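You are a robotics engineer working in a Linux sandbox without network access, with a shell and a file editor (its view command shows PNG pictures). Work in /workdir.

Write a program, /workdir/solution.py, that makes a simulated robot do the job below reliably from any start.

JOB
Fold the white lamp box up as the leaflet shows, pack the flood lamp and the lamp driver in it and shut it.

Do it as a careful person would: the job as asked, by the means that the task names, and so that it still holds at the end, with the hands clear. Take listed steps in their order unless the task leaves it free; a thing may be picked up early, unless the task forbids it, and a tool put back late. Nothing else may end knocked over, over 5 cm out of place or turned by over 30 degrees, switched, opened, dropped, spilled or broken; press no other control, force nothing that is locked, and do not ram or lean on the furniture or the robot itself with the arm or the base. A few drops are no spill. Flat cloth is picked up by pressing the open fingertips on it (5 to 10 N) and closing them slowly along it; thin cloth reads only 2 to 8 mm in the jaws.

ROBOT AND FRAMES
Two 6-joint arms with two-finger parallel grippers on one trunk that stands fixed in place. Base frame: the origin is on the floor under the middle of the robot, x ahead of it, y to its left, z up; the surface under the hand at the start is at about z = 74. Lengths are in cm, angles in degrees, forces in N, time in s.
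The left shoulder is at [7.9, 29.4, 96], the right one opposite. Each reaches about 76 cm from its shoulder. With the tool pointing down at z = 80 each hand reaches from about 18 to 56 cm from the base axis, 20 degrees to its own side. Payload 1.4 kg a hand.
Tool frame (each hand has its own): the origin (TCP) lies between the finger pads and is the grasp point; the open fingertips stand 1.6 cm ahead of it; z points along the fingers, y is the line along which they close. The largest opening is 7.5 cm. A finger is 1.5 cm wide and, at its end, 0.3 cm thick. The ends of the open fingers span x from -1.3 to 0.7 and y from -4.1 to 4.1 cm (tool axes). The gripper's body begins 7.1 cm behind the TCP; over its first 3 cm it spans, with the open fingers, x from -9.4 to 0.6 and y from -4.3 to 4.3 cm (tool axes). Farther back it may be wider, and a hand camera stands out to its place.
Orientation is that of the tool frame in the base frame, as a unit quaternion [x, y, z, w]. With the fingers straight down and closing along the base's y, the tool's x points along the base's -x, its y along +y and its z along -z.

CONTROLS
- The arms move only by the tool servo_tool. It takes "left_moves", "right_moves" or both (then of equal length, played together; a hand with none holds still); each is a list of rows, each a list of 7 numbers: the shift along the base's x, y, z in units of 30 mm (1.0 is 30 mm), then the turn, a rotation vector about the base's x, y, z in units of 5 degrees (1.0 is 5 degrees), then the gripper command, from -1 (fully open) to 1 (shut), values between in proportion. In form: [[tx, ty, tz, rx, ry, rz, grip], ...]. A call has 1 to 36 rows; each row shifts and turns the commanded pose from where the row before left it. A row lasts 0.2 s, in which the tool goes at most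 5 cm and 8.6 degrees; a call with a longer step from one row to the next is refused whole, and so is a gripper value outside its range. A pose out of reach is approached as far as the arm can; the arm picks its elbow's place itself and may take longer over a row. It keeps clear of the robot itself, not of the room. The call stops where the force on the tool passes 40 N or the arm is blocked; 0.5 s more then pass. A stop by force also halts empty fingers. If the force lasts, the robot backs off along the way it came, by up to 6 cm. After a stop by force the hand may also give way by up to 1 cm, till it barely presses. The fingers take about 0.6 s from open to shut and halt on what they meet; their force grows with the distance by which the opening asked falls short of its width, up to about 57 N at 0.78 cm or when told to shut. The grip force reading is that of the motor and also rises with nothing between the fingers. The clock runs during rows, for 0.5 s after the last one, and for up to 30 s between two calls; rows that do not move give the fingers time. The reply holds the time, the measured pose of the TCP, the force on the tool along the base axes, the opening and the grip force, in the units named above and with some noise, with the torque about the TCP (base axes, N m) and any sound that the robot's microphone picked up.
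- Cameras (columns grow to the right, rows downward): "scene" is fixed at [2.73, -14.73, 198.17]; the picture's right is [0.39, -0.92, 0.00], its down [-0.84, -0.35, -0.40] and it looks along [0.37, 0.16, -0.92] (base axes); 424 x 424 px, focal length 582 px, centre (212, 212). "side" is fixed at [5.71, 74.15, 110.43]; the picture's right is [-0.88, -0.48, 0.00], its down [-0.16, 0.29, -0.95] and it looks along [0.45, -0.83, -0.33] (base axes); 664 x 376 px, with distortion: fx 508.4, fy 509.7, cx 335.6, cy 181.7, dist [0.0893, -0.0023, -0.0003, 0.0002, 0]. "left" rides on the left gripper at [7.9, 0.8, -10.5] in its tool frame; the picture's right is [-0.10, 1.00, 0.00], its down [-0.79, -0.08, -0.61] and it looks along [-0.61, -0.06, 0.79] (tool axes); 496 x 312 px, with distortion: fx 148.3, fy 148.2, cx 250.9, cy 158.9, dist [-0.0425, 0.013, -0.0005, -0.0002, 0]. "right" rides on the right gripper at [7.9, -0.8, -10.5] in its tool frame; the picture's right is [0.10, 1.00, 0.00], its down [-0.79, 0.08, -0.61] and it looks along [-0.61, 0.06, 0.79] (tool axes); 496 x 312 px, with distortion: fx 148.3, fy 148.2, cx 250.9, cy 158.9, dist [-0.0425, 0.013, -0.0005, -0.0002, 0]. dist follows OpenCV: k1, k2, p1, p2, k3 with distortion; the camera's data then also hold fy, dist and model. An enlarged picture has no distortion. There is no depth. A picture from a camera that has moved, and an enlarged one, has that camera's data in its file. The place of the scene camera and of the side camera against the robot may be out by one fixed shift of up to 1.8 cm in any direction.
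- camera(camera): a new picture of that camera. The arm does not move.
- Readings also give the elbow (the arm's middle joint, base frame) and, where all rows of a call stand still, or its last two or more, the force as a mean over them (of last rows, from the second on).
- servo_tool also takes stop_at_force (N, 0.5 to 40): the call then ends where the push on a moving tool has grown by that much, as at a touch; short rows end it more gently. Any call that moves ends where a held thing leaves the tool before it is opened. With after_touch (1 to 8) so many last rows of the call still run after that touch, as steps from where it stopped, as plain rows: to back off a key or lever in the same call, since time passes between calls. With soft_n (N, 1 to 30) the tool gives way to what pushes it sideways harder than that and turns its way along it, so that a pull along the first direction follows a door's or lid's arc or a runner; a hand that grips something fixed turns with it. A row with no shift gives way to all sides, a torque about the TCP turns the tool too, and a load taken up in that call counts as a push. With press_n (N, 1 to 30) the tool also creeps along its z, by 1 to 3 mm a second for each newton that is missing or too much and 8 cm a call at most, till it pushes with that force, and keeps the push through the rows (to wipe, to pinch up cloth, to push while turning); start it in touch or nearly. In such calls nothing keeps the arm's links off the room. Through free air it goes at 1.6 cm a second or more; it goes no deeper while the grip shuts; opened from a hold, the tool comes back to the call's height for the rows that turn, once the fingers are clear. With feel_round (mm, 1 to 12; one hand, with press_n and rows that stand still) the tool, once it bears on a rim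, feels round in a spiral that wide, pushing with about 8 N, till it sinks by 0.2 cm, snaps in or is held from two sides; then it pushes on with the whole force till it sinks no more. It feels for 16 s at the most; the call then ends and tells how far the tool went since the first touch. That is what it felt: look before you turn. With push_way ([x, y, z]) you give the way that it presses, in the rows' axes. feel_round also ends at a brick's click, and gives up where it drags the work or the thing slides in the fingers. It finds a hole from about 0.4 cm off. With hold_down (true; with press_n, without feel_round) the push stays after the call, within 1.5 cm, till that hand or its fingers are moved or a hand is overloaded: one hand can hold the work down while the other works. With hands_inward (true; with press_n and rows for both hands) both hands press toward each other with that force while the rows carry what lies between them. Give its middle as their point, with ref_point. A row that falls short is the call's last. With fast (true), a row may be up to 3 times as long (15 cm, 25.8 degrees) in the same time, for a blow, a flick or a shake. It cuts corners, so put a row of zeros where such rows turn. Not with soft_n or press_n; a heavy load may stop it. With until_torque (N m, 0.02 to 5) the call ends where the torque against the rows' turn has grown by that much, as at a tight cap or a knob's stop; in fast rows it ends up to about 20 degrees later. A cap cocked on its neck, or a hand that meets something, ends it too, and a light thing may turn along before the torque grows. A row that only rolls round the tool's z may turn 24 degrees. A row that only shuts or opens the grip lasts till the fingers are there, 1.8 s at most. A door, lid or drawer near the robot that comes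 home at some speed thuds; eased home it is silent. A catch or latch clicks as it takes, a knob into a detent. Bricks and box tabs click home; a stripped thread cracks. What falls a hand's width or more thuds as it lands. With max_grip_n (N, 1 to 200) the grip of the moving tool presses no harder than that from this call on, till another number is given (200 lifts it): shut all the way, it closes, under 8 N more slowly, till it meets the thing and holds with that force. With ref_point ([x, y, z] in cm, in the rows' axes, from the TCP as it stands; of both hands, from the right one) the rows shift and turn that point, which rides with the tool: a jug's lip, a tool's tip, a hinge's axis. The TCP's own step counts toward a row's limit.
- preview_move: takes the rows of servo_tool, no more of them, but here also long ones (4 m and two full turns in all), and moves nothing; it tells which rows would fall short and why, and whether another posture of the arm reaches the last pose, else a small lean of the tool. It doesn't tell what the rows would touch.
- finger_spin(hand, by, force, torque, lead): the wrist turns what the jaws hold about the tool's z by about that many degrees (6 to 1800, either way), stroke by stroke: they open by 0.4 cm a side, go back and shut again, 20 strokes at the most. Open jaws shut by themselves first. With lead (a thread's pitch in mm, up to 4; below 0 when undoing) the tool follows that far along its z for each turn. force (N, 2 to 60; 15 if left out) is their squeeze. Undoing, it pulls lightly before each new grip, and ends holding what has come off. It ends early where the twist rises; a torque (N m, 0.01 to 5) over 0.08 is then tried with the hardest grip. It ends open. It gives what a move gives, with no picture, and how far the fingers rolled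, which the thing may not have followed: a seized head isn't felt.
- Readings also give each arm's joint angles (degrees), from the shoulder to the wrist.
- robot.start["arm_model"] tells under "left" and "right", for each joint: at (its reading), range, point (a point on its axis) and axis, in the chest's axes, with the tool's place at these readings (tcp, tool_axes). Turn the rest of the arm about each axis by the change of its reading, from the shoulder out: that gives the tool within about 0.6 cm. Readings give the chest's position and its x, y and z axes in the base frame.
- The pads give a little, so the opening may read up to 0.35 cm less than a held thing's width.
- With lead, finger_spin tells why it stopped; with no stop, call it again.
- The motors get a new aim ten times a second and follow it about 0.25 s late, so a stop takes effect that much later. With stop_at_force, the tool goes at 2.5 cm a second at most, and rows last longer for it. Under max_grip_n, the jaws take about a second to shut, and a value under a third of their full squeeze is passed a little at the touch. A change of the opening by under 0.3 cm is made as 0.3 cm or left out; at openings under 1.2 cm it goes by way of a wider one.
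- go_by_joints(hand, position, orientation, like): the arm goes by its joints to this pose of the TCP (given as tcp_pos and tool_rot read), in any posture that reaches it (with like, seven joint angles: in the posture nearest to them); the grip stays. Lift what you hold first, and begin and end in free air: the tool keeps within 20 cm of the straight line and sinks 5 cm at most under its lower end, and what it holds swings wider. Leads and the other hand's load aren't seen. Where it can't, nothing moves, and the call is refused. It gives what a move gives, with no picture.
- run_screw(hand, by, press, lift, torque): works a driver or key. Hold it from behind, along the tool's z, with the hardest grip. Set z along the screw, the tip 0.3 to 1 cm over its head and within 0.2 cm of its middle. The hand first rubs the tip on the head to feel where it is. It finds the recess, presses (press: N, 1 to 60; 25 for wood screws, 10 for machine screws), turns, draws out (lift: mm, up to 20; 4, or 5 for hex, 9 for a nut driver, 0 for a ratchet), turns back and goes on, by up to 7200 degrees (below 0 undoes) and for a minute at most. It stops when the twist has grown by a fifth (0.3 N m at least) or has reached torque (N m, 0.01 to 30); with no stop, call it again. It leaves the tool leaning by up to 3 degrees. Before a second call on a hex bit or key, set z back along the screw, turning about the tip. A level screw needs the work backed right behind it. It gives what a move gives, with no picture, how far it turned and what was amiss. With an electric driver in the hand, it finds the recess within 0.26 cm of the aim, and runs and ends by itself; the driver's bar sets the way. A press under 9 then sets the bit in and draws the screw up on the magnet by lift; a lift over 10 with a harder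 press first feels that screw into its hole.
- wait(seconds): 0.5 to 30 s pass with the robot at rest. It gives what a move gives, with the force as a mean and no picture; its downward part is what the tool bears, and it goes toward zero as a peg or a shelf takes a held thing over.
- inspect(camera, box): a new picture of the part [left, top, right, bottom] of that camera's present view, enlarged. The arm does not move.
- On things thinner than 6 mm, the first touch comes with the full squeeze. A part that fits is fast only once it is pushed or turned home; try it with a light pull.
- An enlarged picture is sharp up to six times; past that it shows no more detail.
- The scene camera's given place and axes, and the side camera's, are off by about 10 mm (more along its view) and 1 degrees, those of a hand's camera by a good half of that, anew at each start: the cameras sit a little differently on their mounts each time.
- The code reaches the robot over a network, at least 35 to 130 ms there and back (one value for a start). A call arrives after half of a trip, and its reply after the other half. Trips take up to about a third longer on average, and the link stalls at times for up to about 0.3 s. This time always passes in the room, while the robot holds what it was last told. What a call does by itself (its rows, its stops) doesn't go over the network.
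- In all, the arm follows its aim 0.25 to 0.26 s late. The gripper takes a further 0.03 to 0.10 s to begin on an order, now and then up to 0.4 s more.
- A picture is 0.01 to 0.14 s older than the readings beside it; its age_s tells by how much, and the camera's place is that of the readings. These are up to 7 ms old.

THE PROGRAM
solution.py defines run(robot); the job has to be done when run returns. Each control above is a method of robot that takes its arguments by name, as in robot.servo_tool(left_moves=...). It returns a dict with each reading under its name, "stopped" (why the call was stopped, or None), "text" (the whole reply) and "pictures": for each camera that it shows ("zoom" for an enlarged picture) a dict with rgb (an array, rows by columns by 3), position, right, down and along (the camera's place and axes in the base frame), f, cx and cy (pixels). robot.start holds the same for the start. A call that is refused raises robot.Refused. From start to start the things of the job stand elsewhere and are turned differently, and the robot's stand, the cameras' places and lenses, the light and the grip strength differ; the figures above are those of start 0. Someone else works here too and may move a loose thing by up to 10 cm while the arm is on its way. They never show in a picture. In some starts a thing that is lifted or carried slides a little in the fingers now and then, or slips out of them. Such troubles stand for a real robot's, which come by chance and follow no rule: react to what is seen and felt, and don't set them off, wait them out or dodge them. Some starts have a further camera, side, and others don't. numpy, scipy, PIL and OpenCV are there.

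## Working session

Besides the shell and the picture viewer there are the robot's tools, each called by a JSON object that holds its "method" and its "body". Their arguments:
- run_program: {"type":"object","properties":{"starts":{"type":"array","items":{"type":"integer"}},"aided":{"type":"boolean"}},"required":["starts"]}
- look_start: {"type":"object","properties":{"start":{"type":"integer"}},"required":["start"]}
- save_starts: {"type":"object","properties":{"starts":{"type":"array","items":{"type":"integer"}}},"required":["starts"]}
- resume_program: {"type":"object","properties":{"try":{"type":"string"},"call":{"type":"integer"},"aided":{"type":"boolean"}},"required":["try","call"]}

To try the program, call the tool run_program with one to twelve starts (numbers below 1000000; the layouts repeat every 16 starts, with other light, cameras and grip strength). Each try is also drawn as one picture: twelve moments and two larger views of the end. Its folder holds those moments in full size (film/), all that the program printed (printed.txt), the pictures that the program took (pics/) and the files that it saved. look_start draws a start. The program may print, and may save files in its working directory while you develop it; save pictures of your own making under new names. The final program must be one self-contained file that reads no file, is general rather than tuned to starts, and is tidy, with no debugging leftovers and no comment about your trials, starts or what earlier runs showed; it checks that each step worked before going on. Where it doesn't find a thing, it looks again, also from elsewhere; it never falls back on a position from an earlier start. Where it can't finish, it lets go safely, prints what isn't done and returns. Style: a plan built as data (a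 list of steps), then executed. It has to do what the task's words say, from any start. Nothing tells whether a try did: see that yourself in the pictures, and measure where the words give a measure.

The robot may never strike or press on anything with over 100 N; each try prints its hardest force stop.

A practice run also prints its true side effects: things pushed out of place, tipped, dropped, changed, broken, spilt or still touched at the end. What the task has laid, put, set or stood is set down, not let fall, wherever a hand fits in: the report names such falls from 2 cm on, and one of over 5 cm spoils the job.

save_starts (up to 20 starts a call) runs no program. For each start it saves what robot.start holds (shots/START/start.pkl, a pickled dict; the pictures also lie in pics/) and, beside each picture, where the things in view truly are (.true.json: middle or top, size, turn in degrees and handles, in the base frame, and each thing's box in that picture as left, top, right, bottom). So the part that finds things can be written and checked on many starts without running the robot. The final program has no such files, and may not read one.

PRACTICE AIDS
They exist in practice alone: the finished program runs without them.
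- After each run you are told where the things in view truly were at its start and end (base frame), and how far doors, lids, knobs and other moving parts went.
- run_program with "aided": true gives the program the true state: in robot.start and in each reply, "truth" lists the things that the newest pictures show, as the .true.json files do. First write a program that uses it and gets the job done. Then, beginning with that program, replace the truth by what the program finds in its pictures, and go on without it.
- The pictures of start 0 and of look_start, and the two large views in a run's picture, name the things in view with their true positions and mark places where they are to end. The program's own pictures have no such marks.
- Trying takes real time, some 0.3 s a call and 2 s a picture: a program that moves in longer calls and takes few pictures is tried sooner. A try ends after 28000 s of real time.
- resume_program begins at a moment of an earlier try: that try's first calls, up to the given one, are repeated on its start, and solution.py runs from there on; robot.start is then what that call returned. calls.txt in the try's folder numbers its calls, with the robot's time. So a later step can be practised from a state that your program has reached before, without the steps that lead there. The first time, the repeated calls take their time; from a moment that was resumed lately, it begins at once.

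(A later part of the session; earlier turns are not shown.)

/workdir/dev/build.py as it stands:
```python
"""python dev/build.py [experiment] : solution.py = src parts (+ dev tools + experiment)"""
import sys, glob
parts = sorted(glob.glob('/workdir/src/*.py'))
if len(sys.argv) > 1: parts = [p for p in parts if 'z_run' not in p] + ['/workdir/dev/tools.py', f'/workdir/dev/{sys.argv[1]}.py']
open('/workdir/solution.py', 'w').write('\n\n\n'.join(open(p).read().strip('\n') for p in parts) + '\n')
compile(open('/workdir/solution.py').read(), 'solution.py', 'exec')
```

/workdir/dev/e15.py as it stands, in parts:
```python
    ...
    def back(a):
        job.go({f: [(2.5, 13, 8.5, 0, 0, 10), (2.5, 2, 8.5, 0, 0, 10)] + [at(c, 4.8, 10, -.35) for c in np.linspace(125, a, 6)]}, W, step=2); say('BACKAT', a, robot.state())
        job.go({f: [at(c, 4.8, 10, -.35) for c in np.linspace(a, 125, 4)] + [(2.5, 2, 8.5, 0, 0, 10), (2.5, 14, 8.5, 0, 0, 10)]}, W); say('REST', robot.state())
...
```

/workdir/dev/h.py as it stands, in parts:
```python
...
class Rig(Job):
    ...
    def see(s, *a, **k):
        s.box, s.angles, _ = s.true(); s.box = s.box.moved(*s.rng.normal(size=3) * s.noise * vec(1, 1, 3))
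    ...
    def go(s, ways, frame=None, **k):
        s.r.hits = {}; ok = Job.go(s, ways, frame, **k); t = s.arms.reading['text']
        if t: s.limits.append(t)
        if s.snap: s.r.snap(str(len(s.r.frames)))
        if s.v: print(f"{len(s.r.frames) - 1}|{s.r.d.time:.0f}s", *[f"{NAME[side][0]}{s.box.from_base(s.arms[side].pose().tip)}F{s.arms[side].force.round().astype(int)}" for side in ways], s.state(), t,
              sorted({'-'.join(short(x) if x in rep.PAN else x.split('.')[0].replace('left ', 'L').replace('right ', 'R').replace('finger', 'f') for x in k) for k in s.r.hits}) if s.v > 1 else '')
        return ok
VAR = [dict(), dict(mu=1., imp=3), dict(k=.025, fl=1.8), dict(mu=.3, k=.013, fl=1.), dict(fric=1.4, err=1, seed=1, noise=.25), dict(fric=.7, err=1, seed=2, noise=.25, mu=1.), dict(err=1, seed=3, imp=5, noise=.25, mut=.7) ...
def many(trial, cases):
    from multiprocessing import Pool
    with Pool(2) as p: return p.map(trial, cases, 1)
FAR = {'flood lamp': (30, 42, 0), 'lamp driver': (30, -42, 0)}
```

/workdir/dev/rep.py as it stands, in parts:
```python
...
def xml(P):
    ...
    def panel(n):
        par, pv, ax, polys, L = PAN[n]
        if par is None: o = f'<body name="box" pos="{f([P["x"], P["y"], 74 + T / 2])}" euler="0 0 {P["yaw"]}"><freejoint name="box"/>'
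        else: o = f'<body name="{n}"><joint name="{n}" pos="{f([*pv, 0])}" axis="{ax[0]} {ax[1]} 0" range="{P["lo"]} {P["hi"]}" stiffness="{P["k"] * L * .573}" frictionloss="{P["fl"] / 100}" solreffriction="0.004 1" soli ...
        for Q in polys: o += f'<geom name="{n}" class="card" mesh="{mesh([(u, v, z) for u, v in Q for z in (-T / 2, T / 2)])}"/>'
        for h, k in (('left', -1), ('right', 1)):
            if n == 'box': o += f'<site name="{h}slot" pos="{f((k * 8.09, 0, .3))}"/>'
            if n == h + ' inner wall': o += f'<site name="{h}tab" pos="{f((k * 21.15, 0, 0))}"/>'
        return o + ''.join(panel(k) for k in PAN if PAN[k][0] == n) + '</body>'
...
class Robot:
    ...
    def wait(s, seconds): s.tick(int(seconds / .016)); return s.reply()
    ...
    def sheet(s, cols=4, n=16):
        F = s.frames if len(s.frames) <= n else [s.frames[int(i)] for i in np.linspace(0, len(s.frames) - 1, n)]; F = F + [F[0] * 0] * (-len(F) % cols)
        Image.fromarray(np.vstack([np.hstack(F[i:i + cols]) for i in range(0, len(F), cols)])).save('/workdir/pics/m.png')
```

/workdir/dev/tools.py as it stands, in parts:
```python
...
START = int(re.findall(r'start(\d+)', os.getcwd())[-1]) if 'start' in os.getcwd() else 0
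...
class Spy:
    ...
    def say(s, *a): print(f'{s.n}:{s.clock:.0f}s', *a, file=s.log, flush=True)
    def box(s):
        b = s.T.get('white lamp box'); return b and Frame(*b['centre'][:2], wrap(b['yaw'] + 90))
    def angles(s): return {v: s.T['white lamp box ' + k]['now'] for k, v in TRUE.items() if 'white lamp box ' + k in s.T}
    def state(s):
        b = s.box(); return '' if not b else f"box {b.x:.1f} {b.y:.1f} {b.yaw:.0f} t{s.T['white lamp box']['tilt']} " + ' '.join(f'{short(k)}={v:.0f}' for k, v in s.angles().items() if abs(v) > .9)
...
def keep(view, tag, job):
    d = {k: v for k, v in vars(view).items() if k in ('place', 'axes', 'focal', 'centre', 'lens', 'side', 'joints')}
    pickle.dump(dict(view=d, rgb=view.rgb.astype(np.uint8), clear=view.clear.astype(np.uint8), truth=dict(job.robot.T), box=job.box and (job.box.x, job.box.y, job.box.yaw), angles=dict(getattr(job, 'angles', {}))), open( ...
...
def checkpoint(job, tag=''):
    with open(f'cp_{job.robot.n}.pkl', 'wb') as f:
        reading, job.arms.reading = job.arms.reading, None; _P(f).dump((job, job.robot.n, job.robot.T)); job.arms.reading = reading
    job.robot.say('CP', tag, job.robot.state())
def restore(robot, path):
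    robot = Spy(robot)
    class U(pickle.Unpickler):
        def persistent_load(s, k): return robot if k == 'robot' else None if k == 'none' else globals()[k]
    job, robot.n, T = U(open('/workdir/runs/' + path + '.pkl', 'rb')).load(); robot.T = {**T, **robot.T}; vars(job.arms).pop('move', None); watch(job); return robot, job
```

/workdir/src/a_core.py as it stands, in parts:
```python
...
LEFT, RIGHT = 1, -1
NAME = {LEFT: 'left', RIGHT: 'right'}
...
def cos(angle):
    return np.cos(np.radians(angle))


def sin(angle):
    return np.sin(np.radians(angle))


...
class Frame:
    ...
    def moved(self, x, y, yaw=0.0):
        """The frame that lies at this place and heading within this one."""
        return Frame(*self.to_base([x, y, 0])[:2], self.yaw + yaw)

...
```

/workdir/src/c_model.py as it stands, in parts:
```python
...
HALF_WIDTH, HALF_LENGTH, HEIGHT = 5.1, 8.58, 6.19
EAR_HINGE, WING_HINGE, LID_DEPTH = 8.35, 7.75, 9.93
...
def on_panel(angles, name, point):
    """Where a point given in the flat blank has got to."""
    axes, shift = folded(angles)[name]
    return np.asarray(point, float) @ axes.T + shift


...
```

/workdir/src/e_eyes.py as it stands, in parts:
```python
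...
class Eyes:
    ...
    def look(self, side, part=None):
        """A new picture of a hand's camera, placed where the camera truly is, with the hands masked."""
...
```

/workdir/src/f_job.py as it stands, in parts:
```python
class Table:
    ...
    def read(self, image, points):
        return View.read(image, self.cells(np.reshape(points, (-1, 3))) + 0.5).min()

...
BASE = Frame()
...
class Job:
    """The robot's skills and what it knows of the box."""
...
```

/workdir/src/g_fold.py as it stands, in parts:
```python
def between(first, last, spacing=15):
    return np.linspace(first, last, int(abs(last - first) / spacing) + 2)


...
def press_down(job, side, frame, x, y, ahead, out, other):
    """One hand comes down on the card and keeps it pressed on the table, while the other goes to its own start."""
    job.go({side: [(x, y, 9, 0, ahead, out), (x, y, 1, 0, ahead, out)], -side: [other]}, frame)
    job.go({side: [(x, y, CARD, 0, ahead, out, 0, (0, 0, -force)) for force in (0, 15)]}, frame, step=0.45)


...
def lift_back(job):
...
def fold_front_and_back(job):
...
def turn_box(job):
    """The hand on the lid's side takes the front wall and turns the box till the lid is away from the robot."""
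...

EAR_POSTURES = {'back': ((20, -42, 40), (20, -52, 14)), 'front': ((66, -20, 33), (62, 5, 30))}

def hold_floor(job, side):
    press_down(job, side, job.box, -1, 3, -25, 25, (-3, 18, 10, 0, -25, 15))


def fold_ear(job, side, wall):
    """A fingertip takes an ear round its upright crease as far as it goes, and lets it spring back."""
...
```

```bash
cd /workdir && cat >> dev/tools.py <<'EOF'
PICS = False
def true_see(job, *a, **k):
    """stands in for the tracker"""
    r = job.robot
    job.box, job.angles = r.box() or job.box, {**getattr(job, 'angles', {}), **r.angles()}
    if PICS:
        for side in NAME: keep(job.eyes.look(side), NAME[side], job)
    r.say('SEE', r.state())
Job.true_see = true_see
EOF
cat > dev/e16.py <<'EOF'
Job.see = true_see; PICS = True
def run(robot):
    robot, job = restore(robot, {0: '020_start0/cp_37', 12: '020_start12/cp_47'}[START]); job.see()
    lift_back(job); checkpoint(job, 'back lifted')
    fold_front_and_back(job); checkpoint(job, 'front and back')
    turn_box(job); checkpoint(job, 'turned')
EOF
python dev/build.py e16 && echo ok
```

```text
ok
```

{"method": "resume_program", "body": {"try": "020_start0", "call": 37, "aided": true}}

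```text
start 0: the program ran to its end; ended at 140 s after 47 calls; force stops 0; side effects: none; picture: runs/021_start0/film.png
truly, at the start (base frame, cm): white lamp box middle [44.1, 5.0, 74.1], turned -27.0 degrees; flood lamp middle [42.2, 34.8, 75.2], turned 115.0 degrees; white lamp box inside top [44.3, 5.4, 74.2], turned -27.0 degrees; lamp driver middle [49.5, -24.1, 74.9], turned 42.0 degrees; white lamp box left back ear middle [38.3, 16.9, 74.1], turned to 0.0 degrees (shut 90.0, open 0.0); white lamp box left lid wing middle [42.5, 24.2, 74.1], turned to 0.0 degrees (shut 90.0, open 0.0); white lamp box left inner wall middle [27.8, 13.2, 74.1], turned to -0.0 degrees (shut 90.0, open 0.0); white lamp box left wall top middle [30.7, 11.8, 74.1], turned to -0.0 degrees (shut 90.0, open 0.0); white lamp box left outer wall middle [33.7, 10.3, 74.1], turned to -0.0 degrees (shut 90.0, open 0.0); white lamp box front wall middle [40.4, -2.3, 74.1], turned to 0.0 degrees (shut 90.0, open 0.0); white lamp box left front ear middle [31.1, 2.6, 74.1], turned to -0.0 degrees (shut 90.0, open 0.0); white lamp box back wall middle [47.8, 12.4, 74.1], turned to -0.0 degrees (shut 90.0, open 0.0); white lamp box lid middle [51.4, 19.6, 74.1], turned to -0.0 degrees (shut 90.0, open 0.0); white lamp box right front ear middle [50.0, -6.9, 74.1], turned to -0.0 degrees (shut 90.0, open 0.0); white lamp box tuck flap middle [54.9, 26.5, 74.1], turned to -0.0 degrees (shut 90.0, open 0.0); white lamp box right outer wall middle [54.6, -0.2, 74.1], turned to -0.0 degrees (shut 90.0, open 0.0)
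truly, at the end (base frame, cm): white lamp box middle [36.4, -0.5, 74.1], turned -88.0 degrees; flood lamp middle [39.1, 35.0, 75.2], turned 179.0 degrees; white lamp box inside top [36.8, -0.5, 74.2], turned -88.0 degrees; lamp driver middle [40.1, -32.9, 74.9], turned 0.0 degrees; white lamp box left front ear middle [30.4, 9.8, 77.0], turned to -12.8 degrees (shut 90.0, open 0.0); white lamp box left lid wing middle [43.6, 9.8, 85.1], turned to 0.1 degrees (shut 90.0, open 0.0); white lamp box left inner wall middle [35.7, 17.7, 74.2], turned to -0.0 degrees (shut 90.0, open 0.0); white lamp box left wall top middle [35.8, 14.5, 74.2], turned to -0.0 degrees (shut 90.0, open 0.0); white lamp box left outer wall middle [35.9, 11.2, 74.1], turned to 0.6 degrees (shut 90.0, open 0.0); white lamp box left back ear middle [41.8, 10.3, 76.9], turned to -1.0 degrees (shut 90.0, open 0.0); white lamp box right inner wall middle [37.2, -18.8, 74.1], turned to 0.0 degrees (shut 90.0, open 0.0); white lamp box right front ear middle [31.3, -11.3, 77.0], turned to -12.8 degrees (shut 90.0, open 0.0); white lamp box right lid wing middle [44.4, -10.3, 85.1], turned to 1.1 degrees (shut 90.0, open 0.0); white lamp box right wall top middle [37.0, -15.5, 74.1], turned to 0.0 degrees (shut 90.0, open 0.0); white lamp box front wall middle [31.4, -0.7, 77.2], turned to 90.7 degrees (shut 90.0, open 0.0); white lamp box lid middle [44.0, -0.2, 85.0], turned to 0.5 degrees (shut 90.0, open 0.0)
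truly, parts that move: white lamp box left back ear turns from 90 (shut) to 0 (open) degrees: 0 at the start, -6.9 to 0.1 on the way, -1 at the end; white lamp box left lid wing turns from 90 (shut) to 0 (open) degrees: 0 at the start, 0 to 0.1 on the way, 0.1 at the end; white lamp box left inner wall turns from 90 (shut) to 0 (open) degrees: -0 at the start, -0 to -0 on the way, -0 at the end; white lamp box left wall top turns from 90 (shut) to 0 (open) degrees: -0 at the start, -0.1 to -0 on the way, -0 at the end; white lamp box left outer wall turns from 90 (shut) to 0 (open) degrees: -0 at the start, -0 to 0.6 on the way, 0.6 at the end; white lamp box front wall turns from 90 (shut) to 0 (open) degrees: 0 at the start, -0.1 to 153.4 on the way, 90.7 at the end; white lamp box left front ear turns from 90 (shut) to 0 (open) degrees: -0 at the start, -28 to 0.2 on the way, -12.8 at the end; white lamp box back wall turns from 90 (shut) to 0 (open) degrees: -0 at the start, -0 to 146.5 on the way, 77.1 at the end
```

```bash
cd /workdir && cut -c1-210 runs/021_start0/log.txt
```

```text
39:0s SEE box 35.9 -3.5 87 t0 
40:52s   r[1.2 0.3 0.9]e[-0.3 -0.2 -0.1]F[0 0 1] l[29.2  0.4  9.1]e[-0.4  0.2  0.1]F[-2  0  0] box 35.9 -3.5 87 t0 
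41:54s   r[ 1.   0.2 -0.3]e[-0.2 -0.5 -0.5]F[ 2  1 15] box 35.9 -3.5 87 t0 
42:56s   l[28.3  0.3  1. ]e[-0.2  0.1  0. ]F[1 1 1] box 35.9 -3.5 87 t0 
43:58s   l[26.7 -0.2 -0.3]e[ 0.1 -0.4 -0.3]F[-1 11  5] box 35.9 -3.5 87 t0 
44:61s   l[21.7 -0.5  4.4]e[ 0.4 -2.5 -0.2]F[0 0 0] box 35.9 -3.5 87 t0 tuck=4
45:63s   l[29.5  0.1  4.9]e[-0.   0.4 -0.1]F[-2  0  0] box 35.9 -3.5 87 t0 tuck=4
47:63s SEE box 35.9 -3.5 87 t0 tuck=4
48:65s   l[28.2  0.3  1. ]e[-0.3  0.1 -0. ]F[1 0 1] box 35.9 -3.5 87 t0 tuck=4
49:68s   l[26.8 -0.2 -0.3]e[ 0.1 -0.4 -0.3]F[-1 12  5] box 35.9 -3.5 87 t0 tuck=4
50:70s   l[23.4 -0.3  4.7]e[ 0.2 -0.8  0.1]F[0 2 1] box 35.8 -3.5 87 t0 tuck=69
51:72s   l[29.6  0.1  4.9]e[-0.   0.4 -0.1]F[-1 -1  0] box 35.8 -3.5 87 t0 tuck=32
53:72s SEE box 35.8 -3.5 87 t0 tuck=32
54:74s   l[24.7  0.2  2.4]e[-0.3  0.1  0.1]F[-1  1  1] box 35.8 -3.5 87 t0 tuck=32
55:76s   l[24.2 -0.2  2.6]e[ 0.1 -0.4  0.3]F[-1  0  2] box 35.8 -3.5 87 t0 tuck=43
56:83s   l[17.4 -0.6 16.4]e[0.6 0.8 0.1]F[0 0 0] box 35.7 -2.8 88 t0 back=49 lid=3 tuck=16
57:84s   l[18.8 -0.6 19.8]e[ 0.5 -0.1  0.2]F[ 0 -1  1] box 35.7 -2.8 88 t0 back=43 tuck=4
58:86s   r[-8.  -0.2  8.8]e[ 0.1 -0.  -0.2]F[0 0 0] box 35.7 -2.8 88 t0 back=43 tuck=4
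60:86s SEE box 35.7 -2.8 88 t0 back=43 tuck=4
60:86s CP back lifted box 35.7 -2.8 88 t0 back=43 tuck=4
61:88s   l[ 3.   0.1 18.8]e[-0.1  0.  -0.2]F[-1  1  0] r[-15.3  -2.3   9.1]e[-0.3 -0.3  0.1]F[-1 -1  0] box 35.7 -2.8 88 t0 back=43 tuck=4
62:90s   l[ 1.6 -0.2  1. ]e[-0.3  0.1  0. ]F[0 0 1] r[-15.3  -2.3   9.1]e[-0.2 -0.3  0.1]F[-1  0 -1] box 35.7 -2.8 88 t0 back=43 tuck=4
63:92s   l[ 1.8 -0.3 -0.3]e[-0.2  0.3 -0.4]F[ 0 -2 16] box 35.7 -2.8 88 t0 back=43 tuck=4
64:93s   r[-12.6  -2.5   1.2]e[ 0.  -0.   0.2]F[0 0 0] box 35.7 -2.8 88 t0 back=43 tuck=4
65:96s   r[-11.   -2.8  -0.3]e[ 0.3  0.6 -0.3]F[ -2 -12   4] box 35.7 -2.8 88 t0 back=43 tuck=4
66:99s   r[-7.6 -2.8  5.3]e[0.3 0.7 0.2]F[ 1 -4  4] box 35.7 -2.8 88 t0 front=66 back=43 tuck=4
67:101s   r[-13.9  -2.6   4.8]e[ 0.1 -0.3 -0.2]F[0 0 0] box 35.7 -2.8 88 t0 front=30 back=43 tuck=4
69:101s SEE box 35.7 -2.7 88 t0 front=30 back=43 tuck=4
70:105s   r[-3.   0.4  1.6]e[-0.5 -1.2 -1. ]F[-2 -5  3] box 35.7 -2.7 88 t0 front=138 back=43 tuck=4
71:106s   r[-2.9  0.5  1. ]e[-0.5 -1.4 -1.2]F[ 0 -6 16] box 35.7 -2.7 88 t0 front=147 back=43 tuck=4 lfe=-16 rfe=-16
72:111s   l[13.   0.5  2.9]e[-0.5  0.1 -0.1]F[0 0 1] box 35.7 -2.7 88 t0 front=153 back=43 tuck=4 lfe=-28 rfe=-28
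73:114s   l[2.5 0.2 2.6]e[-0.2  0.3 -0.4]F[-1  2  2] box 35.7 -2.7 88 t0 front=153 back=135 tuck=3 lfe=-28 rfe=-28 rw=1
74:118s   r[-21.5  -0.1  10.1]e[0.1 0.5 0.1]F[ 0  1 -1] box 35.8 -2.3 89 t0 front=91 back=138 tuck=3 lfe=-13 lbe=-1 rfe=-13 rbe=-1 rw=1
75:120s   l[2.1 0.2 2. ]e[-0.2  0.9  0.3]F[-3  8 10] box 35.8 -2.4 89 t0 front=91 back=146 tuck=3 lfe=-13 lbe=-7 rfe=-13 rbe=-7 rw=1
76:124s   l[21.9  0.  11.8]e[-0.  -0.1 -0.2]F[0 0 0] box 35.7 -2.7 89 t0 front=90 back=79 tuck=3 lfe=-13 lbe=-1 rfe=-13 rbe=-1 rw=1
78:124s SEE box 35.7 -2.7 89 t0 front=90 back=79 tuck=3 lfe=-13 lbe=-1 rfe=-13 rbe=-1 rw=1
78:124s CP front and back box 35.7 -2.7 89 t0 front=90 back=79 tuck=3 lfe=-13 lbe=-1 rfe=-13 rbe=-1 rw=1
79:129s   l[-5.1  3.3  8. ]e[-0.5  0.2 -0. ]F[0 1 1] r[-21.5   3.7  16. ]e[-0.4 -0.1 -0. ]F[ 0  0 -2] box 35.7 -2.7 89 t0 front=90 back=79 tuck=3 lfe=-13 lbe=-1 rfe=-13 rbe=-1 rw=1
80:132s   l[-5.5  3.   4. ]e[-0.2 -0.2  0. ]F[-2 -1  4] box 35.8 -3.0 88 t0 front=89 back=78 tuck=3 lfe=-13 lbe=-1 rfe=-13 rbe=-1 rw=1
81:138s   l[5.5 4.2 8.8]e[-0.1  0.  -0.2]F[ 0 -1 -2] box 36.4 -0.5 2 t0 front=91 back=77 tuck=3 lfe=-13 lbe=-1 rfe=-13 rbe=-1 rw=1
82:140s   l[18.6  5.1 12.9]e[-0.   0.  -0.1]F[1 1 0] box 36.4 -0.5 2 t0 front=91 back=77 tuck=3 lfe=-13 lbe=-1 rfe=-13 rbe=-1 rw=1
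84:140s SEE box 36.4 -0.5 2 t0 front=91 back=77 tuck=3 lfe=-13 lbe=-1 rfe=-13 rbe=-1 rw=1
84:140s CP turned box 36.4 -0.5 2 t0 front=91 back=77 tuck=3 lfe=-13 lbe=-1 rfe=-13 rbe=-1 rw=1
```

View /workdir/runs/021_start0/film.png

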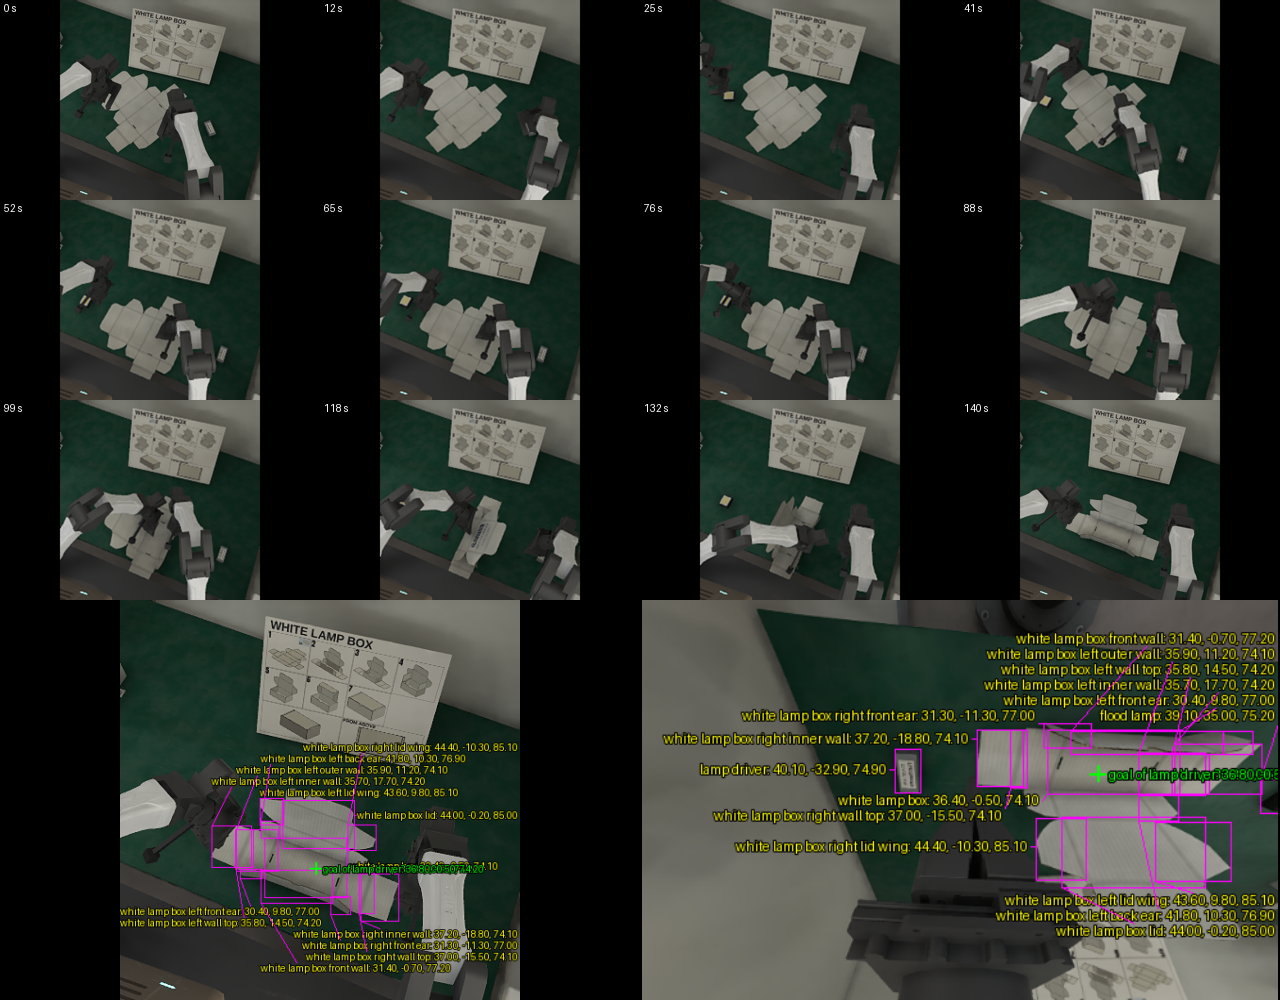

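```bash
cd /workdir
cat > /tmp/r3.py <<'EOF'
exec(open('/workdir/dev/h.py').read())
A={'front':88,'back':79,'lid':1,'left front ear':-13,'right front ear':-13}
g=Rig(2,yaw=0,x=37,y=0,snap=0,angles=A,**FAR); g.r.VIEW=dict(az=170,el=30,at=(0,8,6),half=16); g.go({1:[(32,22,12)],-1:[(32,-0+22,12)]},BASE)
hold_floor(g,-1); g.r.rec=.7; fold_ear(g,1,'back'); g.r.sheet(4,12)
EOF
time python /tmp/r3.py
```

```text
-1|1s l[-5.1 22.  12.1]F[0 0 0] r[ -5.1 -22.   12.1]F[0 0 0] 37.0 0.0 0 t0 front=87 back=76 lfe=-12 rfe=-12   []
-1|3s r[-1.1 -3.1  1. ]F[0 0 0] l[-3.  18.1  9.9]F[0 0 0] 37.0 0.0 0 t0 front=86 back=76 lfe=-10 rfe=-10   []
-1|5s r[-1.1 -3.1  0.4]F[ 0  0 18] 37.0 0.0 0 t0 front=86 back=75 lfe=-9 rfe=-9   ['box-Rf-1']
3|8s l[ 7.7 13.   2.2]F[0 4 0] 37.0 -0.0 -0 t0 front=85 back=75 lfe=-8 lbe=-13 rfe=-8   ['box-Rf-1', 'lbe-Lf-1']
8|11s l[5.8 2.4 6.4]F[0 0 0] 37.0 -0.0 -0 t0 front=84 back=71 lid=-2 lfe=-7 lbe=68 rfe=-7   ['box-Rf-1', 'lbe-Lf-1']
11|14s l[ 3. 15.  6.]F[0 0 0] 37.0 -0.0 -0 t0 front=84 back=72 lid=-2 lfe=-6 lbe=51 rfe=-6   ['box-Rf-1', 'lbe-Lf-1', 'lbe-Lf1']
real	0m3.593s
user	0m3.501s
sys	0m0.138s
```

View /workdir/pics/m.png

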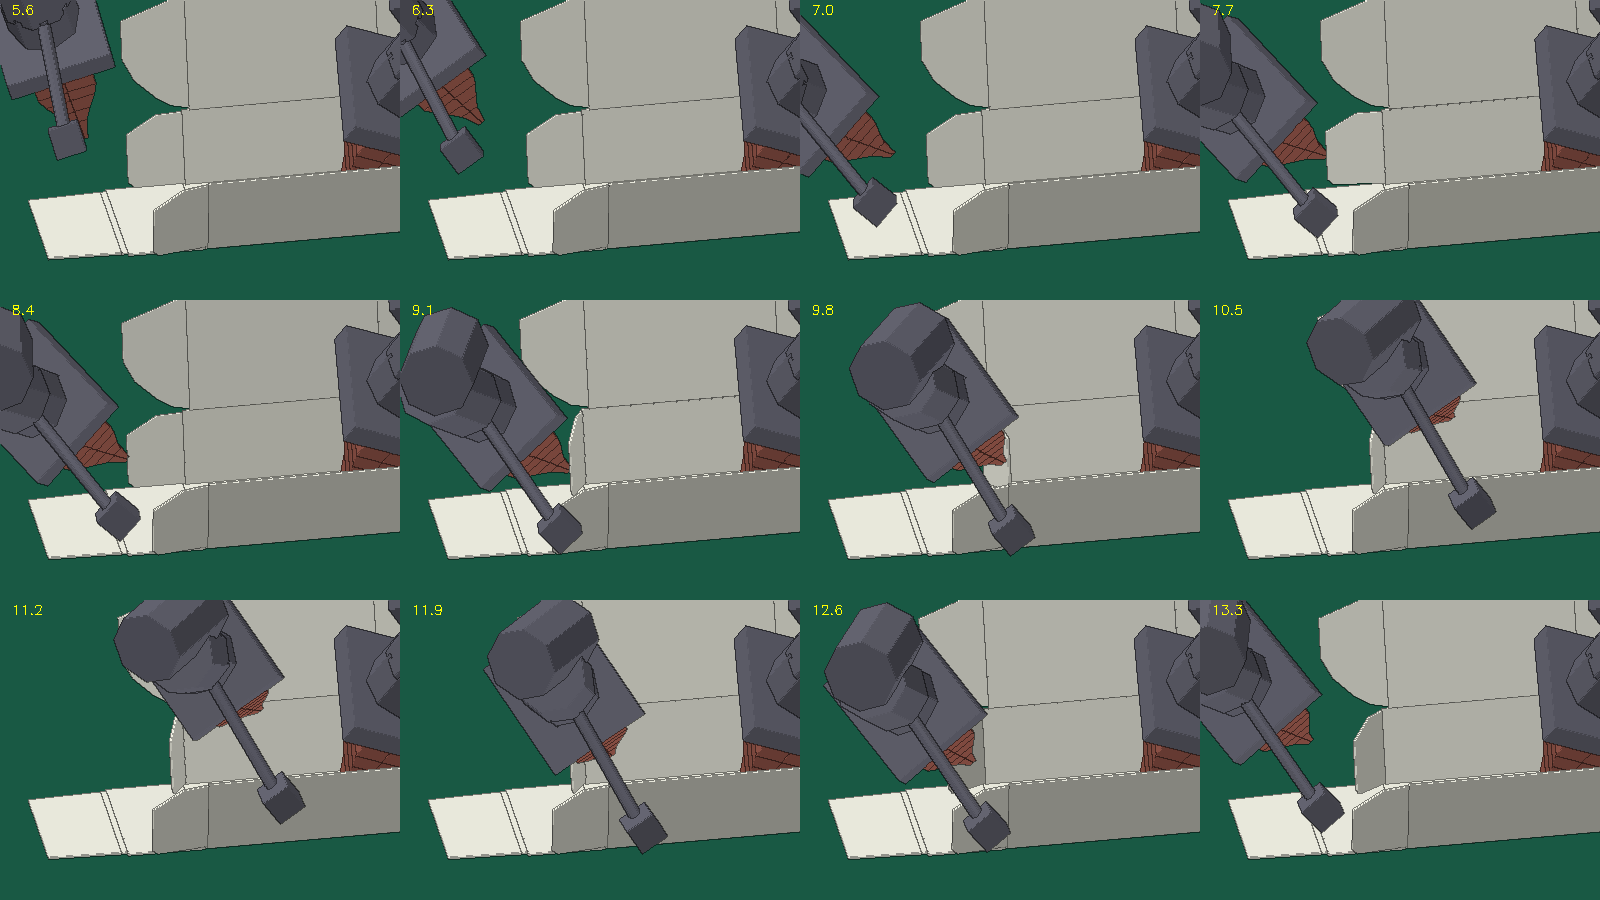

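```bash
cd /workdir && python - <<'EOF'
import re
s=open('src/g_fold.py').read()
i=s.index("EAR_POSTURES =")
s=s[:i]+'''EAR_POSTURES = {'back': ((20, 5, 48), (20, -15, 45), (20, -35, 32), (20, -48, 14)),
                'front': ((66, -20, 33), (65, -12, 32), (64, -5, 31), (62, 5, 30))}


def hold_floor(job, side):
    press_down(job, side, job.box, -0.5, 2, -25, 22, (-3, 18, 10, 0, -25, 15))


def fold_ear(job, side, wall):
    """A fingertip takes an ear round its upright crease as far as it goes, and lets it spring back."""
    name, sign = f'{NAME[side]} {wall} ear', 1 if wall == 'back' else -1

    def pose(angle, force=0.0, radius=3.1, off=0.0):
        angles = {**job.angles, f'left {wall} ear': angle, wall: job.angles[wall] + np.interp(angle, (0, 90, 150), (3, 0, -8))}
        tip = on_panel(angles, f'left {wall} ear', (sign * (HALF_WIDTH + 2.4), EAR_HINGE + radius, -0.35 - off))
        posture = [np.interp(angle, (0, 45, 90, 150), values) for values in zip(*EAR_POSTURES[wall])]
        return (*tip, *posture, 0, (-sign * force * cos(angle), -force * sin(angle), 0))
    start = min(job.angles[name], 90)
    entry = pose(start, 0, 7, 1.5)
    job.go({side: [(entry[0], max(entry[1], 16), 9, *entry[3:]), entry, pose(start, 0, 3.1, 1.2)]})
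    job.go({side: [pose(angle, 1.3) for angle in between(start, 150)] + [pose(160, 2)] * 4}, step=1.2)
    job.go({side: [pose(angle) for angle in between(150, 70, 20)] + [(*pose(70)[:1], 15, 6, *pose(70)[3:])]}, step=2)
    job.see()


def fold_ears(job, side):
    hold_floor(job, -side)
    job.see()
    fold_ear(job, side, 'back')
    fold_ear(job, side, 'front')
    job.go({-side: [(-0.5, 2, 1, 0, -25, 22), (-3.5, 5.5, 10, 0, -25, 20)], side: [(-3, 18, 10, 0, -25, 15)]})
'''
open('src/g_fold.py','w').write(s)
EOF
cat > /tmp/r3.py <<'EOF'
exec(open('/workdir/dev/h.py').read())
A={'front':88,'back':79,'lid':1,'left front ear':-13,'right front ear':-13}
def trial(P,v=0):
    g=Rig(v,yaw=0,x=37,y=0,snap=v,angles=A,**{**P,**FAR}); g.r.VIEW=dict(az=170,el=30,at=(0,0,6),half=20); g.go({1:[(32,22,12)],-1:[(32,22,12)]},BASE)
    fold_ears(g,1); fold_ears(g,-1)
    return g if v else (g.state(),round(g.r.d.time),g.limits[:1])
if len(sys.argv)>1:
    for r in many(trial,VAR): print(*r)
else: trial({},2).r.sheet(4,12)
EOF
python /tmp/r3.py; python /tmp/r3.py all
```

```text
0|1s l[-5.1 22.  12.1]F[0 0 0] r[ -5.1 -22.   12.1]F[0 0 0] 37.0 0.0 0 t0 front=87 back=76 lfe=-12 rfe=-12   []
1|3s r[-0.6 -2.1  1. ]F[0 0 0] l[-3.  18.1  9.9]F[0 0 0] 37.0 0.0 0 t0 front=86 back=76 lfe=-10 rfe=-10   []
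2|5s r[-0.6 -2.1  0.4]F[ 0  0 18] 37.0 0.0 0 t0 front=86 back=75 lfe=-9 rfe=-9   ['box-Rf-1']
3|8s l[ 7.1 11.4  2. ]F[0 0 0] 37.0 0.0 0 t0 front=85 back=75 lfe=-8 rfe=-8   ['box-Rf-1']
4|12s l[4.7 6.  2.7]F[-2  1  0] 37.0 -0.0 -0 t0 front=84 back=56 lid=-5 lfe=-6 lbe=145 lw=36 rfe=-6   ['Lf-1-llw', 'box-Rf-1', 'lbe-Lf-1', 'lbe-Lf1']
5|15s l[ 3.1 15.   5.9]F[0 0 0] 37.0 -0.0 -0 t0 front=84 back=68 lid=-4 lfe=-5 lbe=85 lw=35 rfe=-5   ['box-Rf-1', 'lbe-Lf-1']
6|18s l[-7.2 11.3  2.4]F[0 0 0] 37.0 -0.0 -0 t0 front=84 back=70 lid=-4 lfe=-5 lbe=83 lw=34 rfe=-5   ['box-Rf-1']
7|22s l[-4.2  6.2  2.7]F[2 4 1] 37.0 -0.1 0 t0 front=71 back=71 lid=-3 lfe=152 lbe=81 lw=33 rfe=-4   ['Lf-1-lfe', 'Lf1-lfe', 'box-Rf-1']
8|24s l[-2.5 15.   5.9]F[0 0 0] 37.0 -0.1 0 t0 front=80 back=72 lid=-3 lfe=88 lbe=80 lw=32 rfe=-3   ['Lf-1-lfe', 'Lf1-lfe', 'box-Rf-1']
9|27s r[-3.4 -5.3 10. ]F[0 0 0] l[-3.1 18.   9.9]F[0 0 0] 37.0 -0.1 0 t0 front=81 back=72 lid=-2 lfe=86 lbe=79 lw=32 rfe=-3   ['box-Rf-1']
10|29s l[-0.6  2.1  1. ]F[0 0 0] r[ -2.9 -18.   10. ]F[0 0 0] 37.0 -0.1 0 t0 front=82 back=72 lid=-2 lfe=85 lbe=78 lw=32 rfe=-2   []
11|31s l[-0.6  2.1  0.4]F[ 0  0 19] 37.0 -0.1 0 t0 front=83 back=73 lid=-2 lfe=84 lbe=77 lw=32 rfe=-2   ['Lbody-lfe', 'box-Lf1']
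12|34s r[  7.1 -11.4   2. ]F[0 0 0] 37.0 -0.1 0 t0 front=84 back=75 lid=-2 lfe=83 lbe=77 lw=31 rfe=-2   ['Lbody-lfe', 'box-Lf1']
13|39s r[ 5.2 -5.6  3.3]F[-2 -1  1] 37.0 -0.1 0 t0 front=85 back=54 lfe=82 lbe=76 lw=30 rbe=148   ['Lbody-lfe', 'Lbody-llw', 'Rf1-rlw', 'box-Lf1', 'rbe-Rf-1', 'rbe-Rf1']
14|41s r[  3.2 -15.    5.9]F[0 0 0] 37.1 -0.1 0 t0 front=85 back=72 lfe=82 lbe=75 lw=31 rbe=86   ['Lbody-lfe', 'box-Lf1', 'rbe-Rf1']
15|44s r[ -7.  -11.4   2.5]F[0 0 0] 37.1 -0.1 0 t0 front=86 back=74 lfe=81 lbe=75 lw=31 rbe=85   ['Lbody-lfe', 'box-Lf1']
16|48s r[-3.7 -6.2  2.7]F[ 3 -4  4] 37.1 -0.0 0 t0 front=83 back=74 lfe=88 lbe=75 lw=31 rfe=152 rbe=83   ['Lbody-lfe', 'Rf-1-rfe', 'Rf1-rfe', 'box-Lf1']
17|50s r[ -2.4 -15.    5.9]F[0 0 0] 37.1 -0.0 0 t0 front=85 back=74 lfe=86 lbe=74 lw=31 rfe=89 rbe=82   ['Lbody-lfe', 'Rf-1-rfe', 'Rf1-rfe', 'box-Lf1']
18|53s l[-3.4  5.3 10. ]F[0 0 0] r[ -3.1 -18.    9.9]F[0 0 0] 37.1 -0.0 0 t0 front=85 back=74 lfe=85 lbe=74 lw=31 rfe=87 rbe=80   ['Lbody-lfe', 'box-Lf1']
37.1 -0.0 0 t0 front=85 back=74 lfe=85 lbe=74 lw=31 rfe=87 rbe=80  53 []
37.1 -0.3 0 t0 front=85 back=73 lfe=86 lbe=73 lw=30 rfe=87 rbe=81  53 []
37.1 -0.0 0 t0 front=85 back=74 lfe=83 lbe=70 lw=29 rfe=85 rbe=76 rw=18  53 []
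37.0 -0.0 0 t0 front=84 back=55 lid=-3 lfe=87 lbe=76 lw=10 rfe=89 rbe=82  54 []
37.1 -0.0 -0 t0 front=86 back=73 lfe=84 lbe=74 lw=30 rfe=88 rbe=79 rw=32  53 []
37.2 0.1 -0 t0 front=85 back=67 lid=-2 lfe=85 lbe=76 rfe=87 rbe=81  53 []
37.2 -0.1 1 t0 front=85 back=73 lfe=85 lbe=75 lw=31 rfe=86 rbe=76  53 []
37.1 -0.1 0 t0 front=82 back=73 lfe=79 lbe=76 lw=30 rfe=84 rbe=80  54 []
```

```bash
cd /workdir && sed -i 's/solreffriction="0.004 1" solimpfriction="0.99 0.999 0.001" damping="{P\["damp"\]/solreffriction="0.004 1" solimpfriction="0.9999 0.9999 0.001" damping="{P["damp"]/' dev/rep.py && grep -c '0.9999 0.9999' dev/rep.py; grep -n "AT\|REST\|CP\|LATER" runs/020_start0/log.txt | cut -c1-150
cat > dev/e17.py <<'EOF'
Job.see = true_see
def run(robot):
    robot, job = restore(robot, '020_start0/cp_43'); job.see(); say = robot.say
    s = LEFT; W = job.box.moved(0, 0, -90 * s); f = -s
    def at(a, r=4.2, out=25, d=.35, F=0): return (2.5, 5.1 + r * cos(a) + d * sin(a), r * sin(a) - d * cos(a), 0, 0, out, 0, (0, -F * sin(a), F * cos(a)))
    def arc(a, b, **k): return [at(c, out=np.interp(c, (30, 90), (50, 25)), **k) for c in np.linspace(a, b, int(abs(a - b) / 15) + 2)]
    def away(): job.go({f: [(2.5, 13, 4, 0, 0, 30)]}, W); say('REST', robot.state())
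    first = 25
    for top, F, t in ((100, 2, 0), (100, 2, 20), (150, 4, 0), (150, 4, 20), (165, 14, 0), (165, 14, 20)):
        job.go({f: arc(first, top - 10, F=2)}, W, step=2); job.go({f: arc(top - 10, top, F=F)}, W, step=.8); say('AT', top, F, t, robot.state())
        if t: robot.wait(seconds=t); say('AFTER', robot.state())
        job.go({f: arc(top, 35)}, W, step=2); away(); first = 35
EOF
python dev/build.py e17
```

```text
1
51:37:50s CP placed box 35.9 -3.5 87 t0 
65:43:64s REST box 35.9 -3.5 87 t0 front=31
66:43:64s CP  box 35.9 -3.5 87 t0 front=31
69:44:66s AT box 35.9 -3.5 87 t0 front=140 lfe=-2 rfe=-2
74:46:70s REST box 35.9 -3.5 87 t0 front=71
79:48:74s AT box 35.9 -3.5 87 t0 front=152 lfe=-28 rfe=-28
84:50:77s REST box 35.9 -3.5 87 t0 front=82 lfe=-15 rfe=-15
85:50:77s CP  box 35.9 -3.5 87 t0 front=82 lfe=-15 rfe=-15
86:51:98s LATER box 35.8 -3.5 87 t0 front=82 lfe=-15 rfe=-15
89:52:102s BACKAT 70 box 35.8 -3.5 87 t0 front=73 lfe=-15 rfe=-15
92:53:104s REST box 35.8 -3.5 87 t0 front=74 lfe=-15 rfe=-15
95:54:107s AT 90 box 35.8 -3.5 87 t0 front=97 lfe=-15 rfe=-15
100:56:110s REST box 35.8 -3.5 87 t0 front=82 lfe=-15 rfe=-15
103:57:114s BACKAT 30 box 35.8 -3.5 87 t0 front=48 lfe=-5 rfe=-5
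106:58:117s REST box 35.8 -3.5 87 t0 front=64 lfe=-9 rfe=-9
109:59:121s AT 100 box 35.8 -3.5 87 t0 front=102 lfe=-11 rfe=-11
114:61:123s REST box 35.8 -3.5 87 t0 front=82 lfe=-11 rfe=-11
```

{"method": "resume_program", "body": {"try": "020_start0", "call": 43, "aided": true}}

```text
start 0: the program ran to its end; ended at 169 s after 27 calls; force stops 0; side effects: sales box is still touched; picture: runs/022_start0/film.png
truly, at the start (base frame, cm): white lamp box middle [44.1, 5.0, 74.1], turned -27.0 degrees; flood lamp middle [42.2, 34.8, 75.2], turned 115.0 degrees; white lamp box inside top [44.3, 5.4, 74.2], turned -27.0 degrees; lamp driver middle [49.5, -24.1, 74.9], turned 42.0 degrees; white lamp box left back ear middle [38.3, 16.9, 74.1], turned to 0.0 degrees (shut 90.0, open 0.0); white lamp box left lid wing middle [42.5, 24.2, 74.1], turned to 0.0 degrees (shut 90.0, open 0.0); white lamp box left inner wall middle [27.8, 13.2, 74.1], turned to -0.0 degrees (shut 90.0, open 0.0); white lamp box left wall top middle [30.7, 11.8, 74.1], turned to -0.0 degrees (shut 90.0, open 0.0); white lamp box left outer wall middle [33.7, 10.3, 74.1], turned to -0.0 degrees (shut 90.0, open 0.0); white lamp box front wall middle [40.4, -2.3, 74.1], turned to 0.0 degrees (shut 90.0, open 0.0); white lamp box left front ear middle [31.1, 2.6, 74.1], turned to -0.0 degrees (shut 90.0, open 0.0); white lamp box back wall middle [47.8, 12.4, 74.1], turned to -0.0 degrees (shut 90.0, open 0.0); white lamp box lid middle [51.4, 19.6, 74.1], turned to -0.0 degrees (shut 90.0, open 0.0); white lamp box right front ear middle [50.0, -6.9, 74.1], turned to -0.0 degrees (shut 90.0, open 0.0); white lamp box tuck flap middle [54.9, 26.5, 74.1], turned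 to -0.0 degrees (shut 90.0, open 0.0); white lamp box right outer wall middle [54.6, -0.2, 74.1], turned to -0.0 degrees (shut 90.0, open 0.0)
truly, at the end (base frame, cm): white lamp box middle [35.8, -3.5, 74.1], turned -2.0 degrees; flood lamp middle [39.1, 35.0, 75.2], turned 179.0 degrees; white lamp box inside top [35.9, -3.1, 74.2], turned -2.0 degrees; lamp driver middle [40.1, -32.9, 74.9], turned 0.0 degrees; white lamp box back wall middle [36.2, 4.7, 74.1], turned to 0.0 degrees (shut 90.0, open 0.0); white lamp box front wall middle [35.6, -8.1, 77.1], turned to 98.2 degrees (shut 90.0, open 0.0); white lamp box right back ear middle [46.8, 4.1, 74.1], turned to 0.1 degrees (shut 90.0, open 0.0); white lamp box right front ear middle [45.5, -10.1, 77.2], turned to -44.9 degrees (shut 90.0, open 0.0); white lamp box right outer wall middle [47.5, -4.0, 74.1], turned to 0.0 degrees (shut 90.0, open 0.0); white lamp box left back ear middle [25.6, 5.0, 74.1], turned to 0.1 degrees (shut 90.0, open 0.0); white lamp box lid middle [36.5, 12.8, 74.1], turned to -0.0 degrees (shut 90.0, open 0.0); white lamp box left outer wall middle [24.2, -3.0, 74.1], turned to 0.0 degrees (shut 90.0, open 0.0); white lamp box left front ear middle [25.7, -9.3, 77.2], turned to -44.9 degrees (shut 90.0, open 0.0); white lamp box right wall top middle [50.9, -4.1, 74.1], turned to 0.0 degrees (shut 90.0, open 0.0); white lamp box right lid wing middle [46.6, 12.4, 74.1], turned to 0.0 degrees (shut 90.0, open 0.0); white lamp box left wall top middle [20.8, -2.8, 74.1], turned to -0.1 degrees (shut 90.0, open 0.0)
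truly, parts that move: white lamp box left back ear turns from 90 (shut) to 0 (open) degrees: 0 at the start, 0 to 0.1 on the way, 0.1 at the end; white lamp box left lid wing turns from 90 (shut) to 0 (open) degrees: 0 at the start, 0 to 0 on the way, 0 at the end; white lamp box left inner wall turns from 90 (shut) to 0 (open) degrees: -0 at the start, -0 to -0 on the way, -0 at the end; white lamp box left wall top turns from 90 (shut) to 0 (open) degrees: -0 at the start, -0.1 to -0 on the way, -0.1 at the end; white lamp box left outer wall turns from 90 (shut) to 0 (open) degrees: -0 at the start, -0 to -0 on the way, 0 at the end; white lamp box front wall turns from 90 (shut) to 0 (open) degrees: 0 at the start, -0.1 to 163.7 on the way, 98.2 at the end; white lamp box left front ear turns from 90 (shut) to 0 (open) degrees: -0 at the start, -78.4 to 0.1 on the way, -44.9 at the end; white lamp box back wall turns from 90 (shut) to 0 (open) degrees: -0 at the start, -0 to -0 on the way, 0 at the end
```

```bash
cd /workdir && grep "AT\|REST\|AFTER" runs/022_start0/log.txt | cut -c1-150
```

```text
45:67s AT 100 2 0 box 35.9 -3.5 87 t0 front=91
47:70s REST box 35.9 -3.5 87 t0 front=46
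49:73s AT 100 2 20 box 35.9 -3.5 87 t0 front=92
50:93s AFTER box 35.9 -3.5 88 t0 front=94
52:96s REST box 35.9 -3.5 88 t0 front=54
54:100s AT 150 4 0 box 35.9 -3.5 88 t0 front=140 lfe=-4 rfe=-4
56:104s REST box 35.9 -3.5 88 t0 front=73
58:108s AT 150 4 20 box 35.9 -3.5 88 t0 front=140 lfe=-4 rfe=-4
59:128s AFTER box 35.9 -3.5 88 t0 front=143 lfe=-9 rfe=-9
61:132s REST box 35.9 -3.5 88 t0 front=85
63:136s AT 165 14 0 box 35.9 -3.5 88 t0 front=152 lfe=-29 rfe=-29
65:140s REST box 35.9 -3.5 88 t0 front=88 lfe=-16 rfe=-16
67:144s AT 165 14 20 box 35.9 -3.5 88 t0 front=155 lfe=-42 rfe=-42
68:165s AFTER box 35.9 -3.5 88 t0 front=164 lfe=-78 rfe=-78
70:169s REST box 35.8 -3.5 88 t0 front=98 lfe=-45 rfe=-45
```

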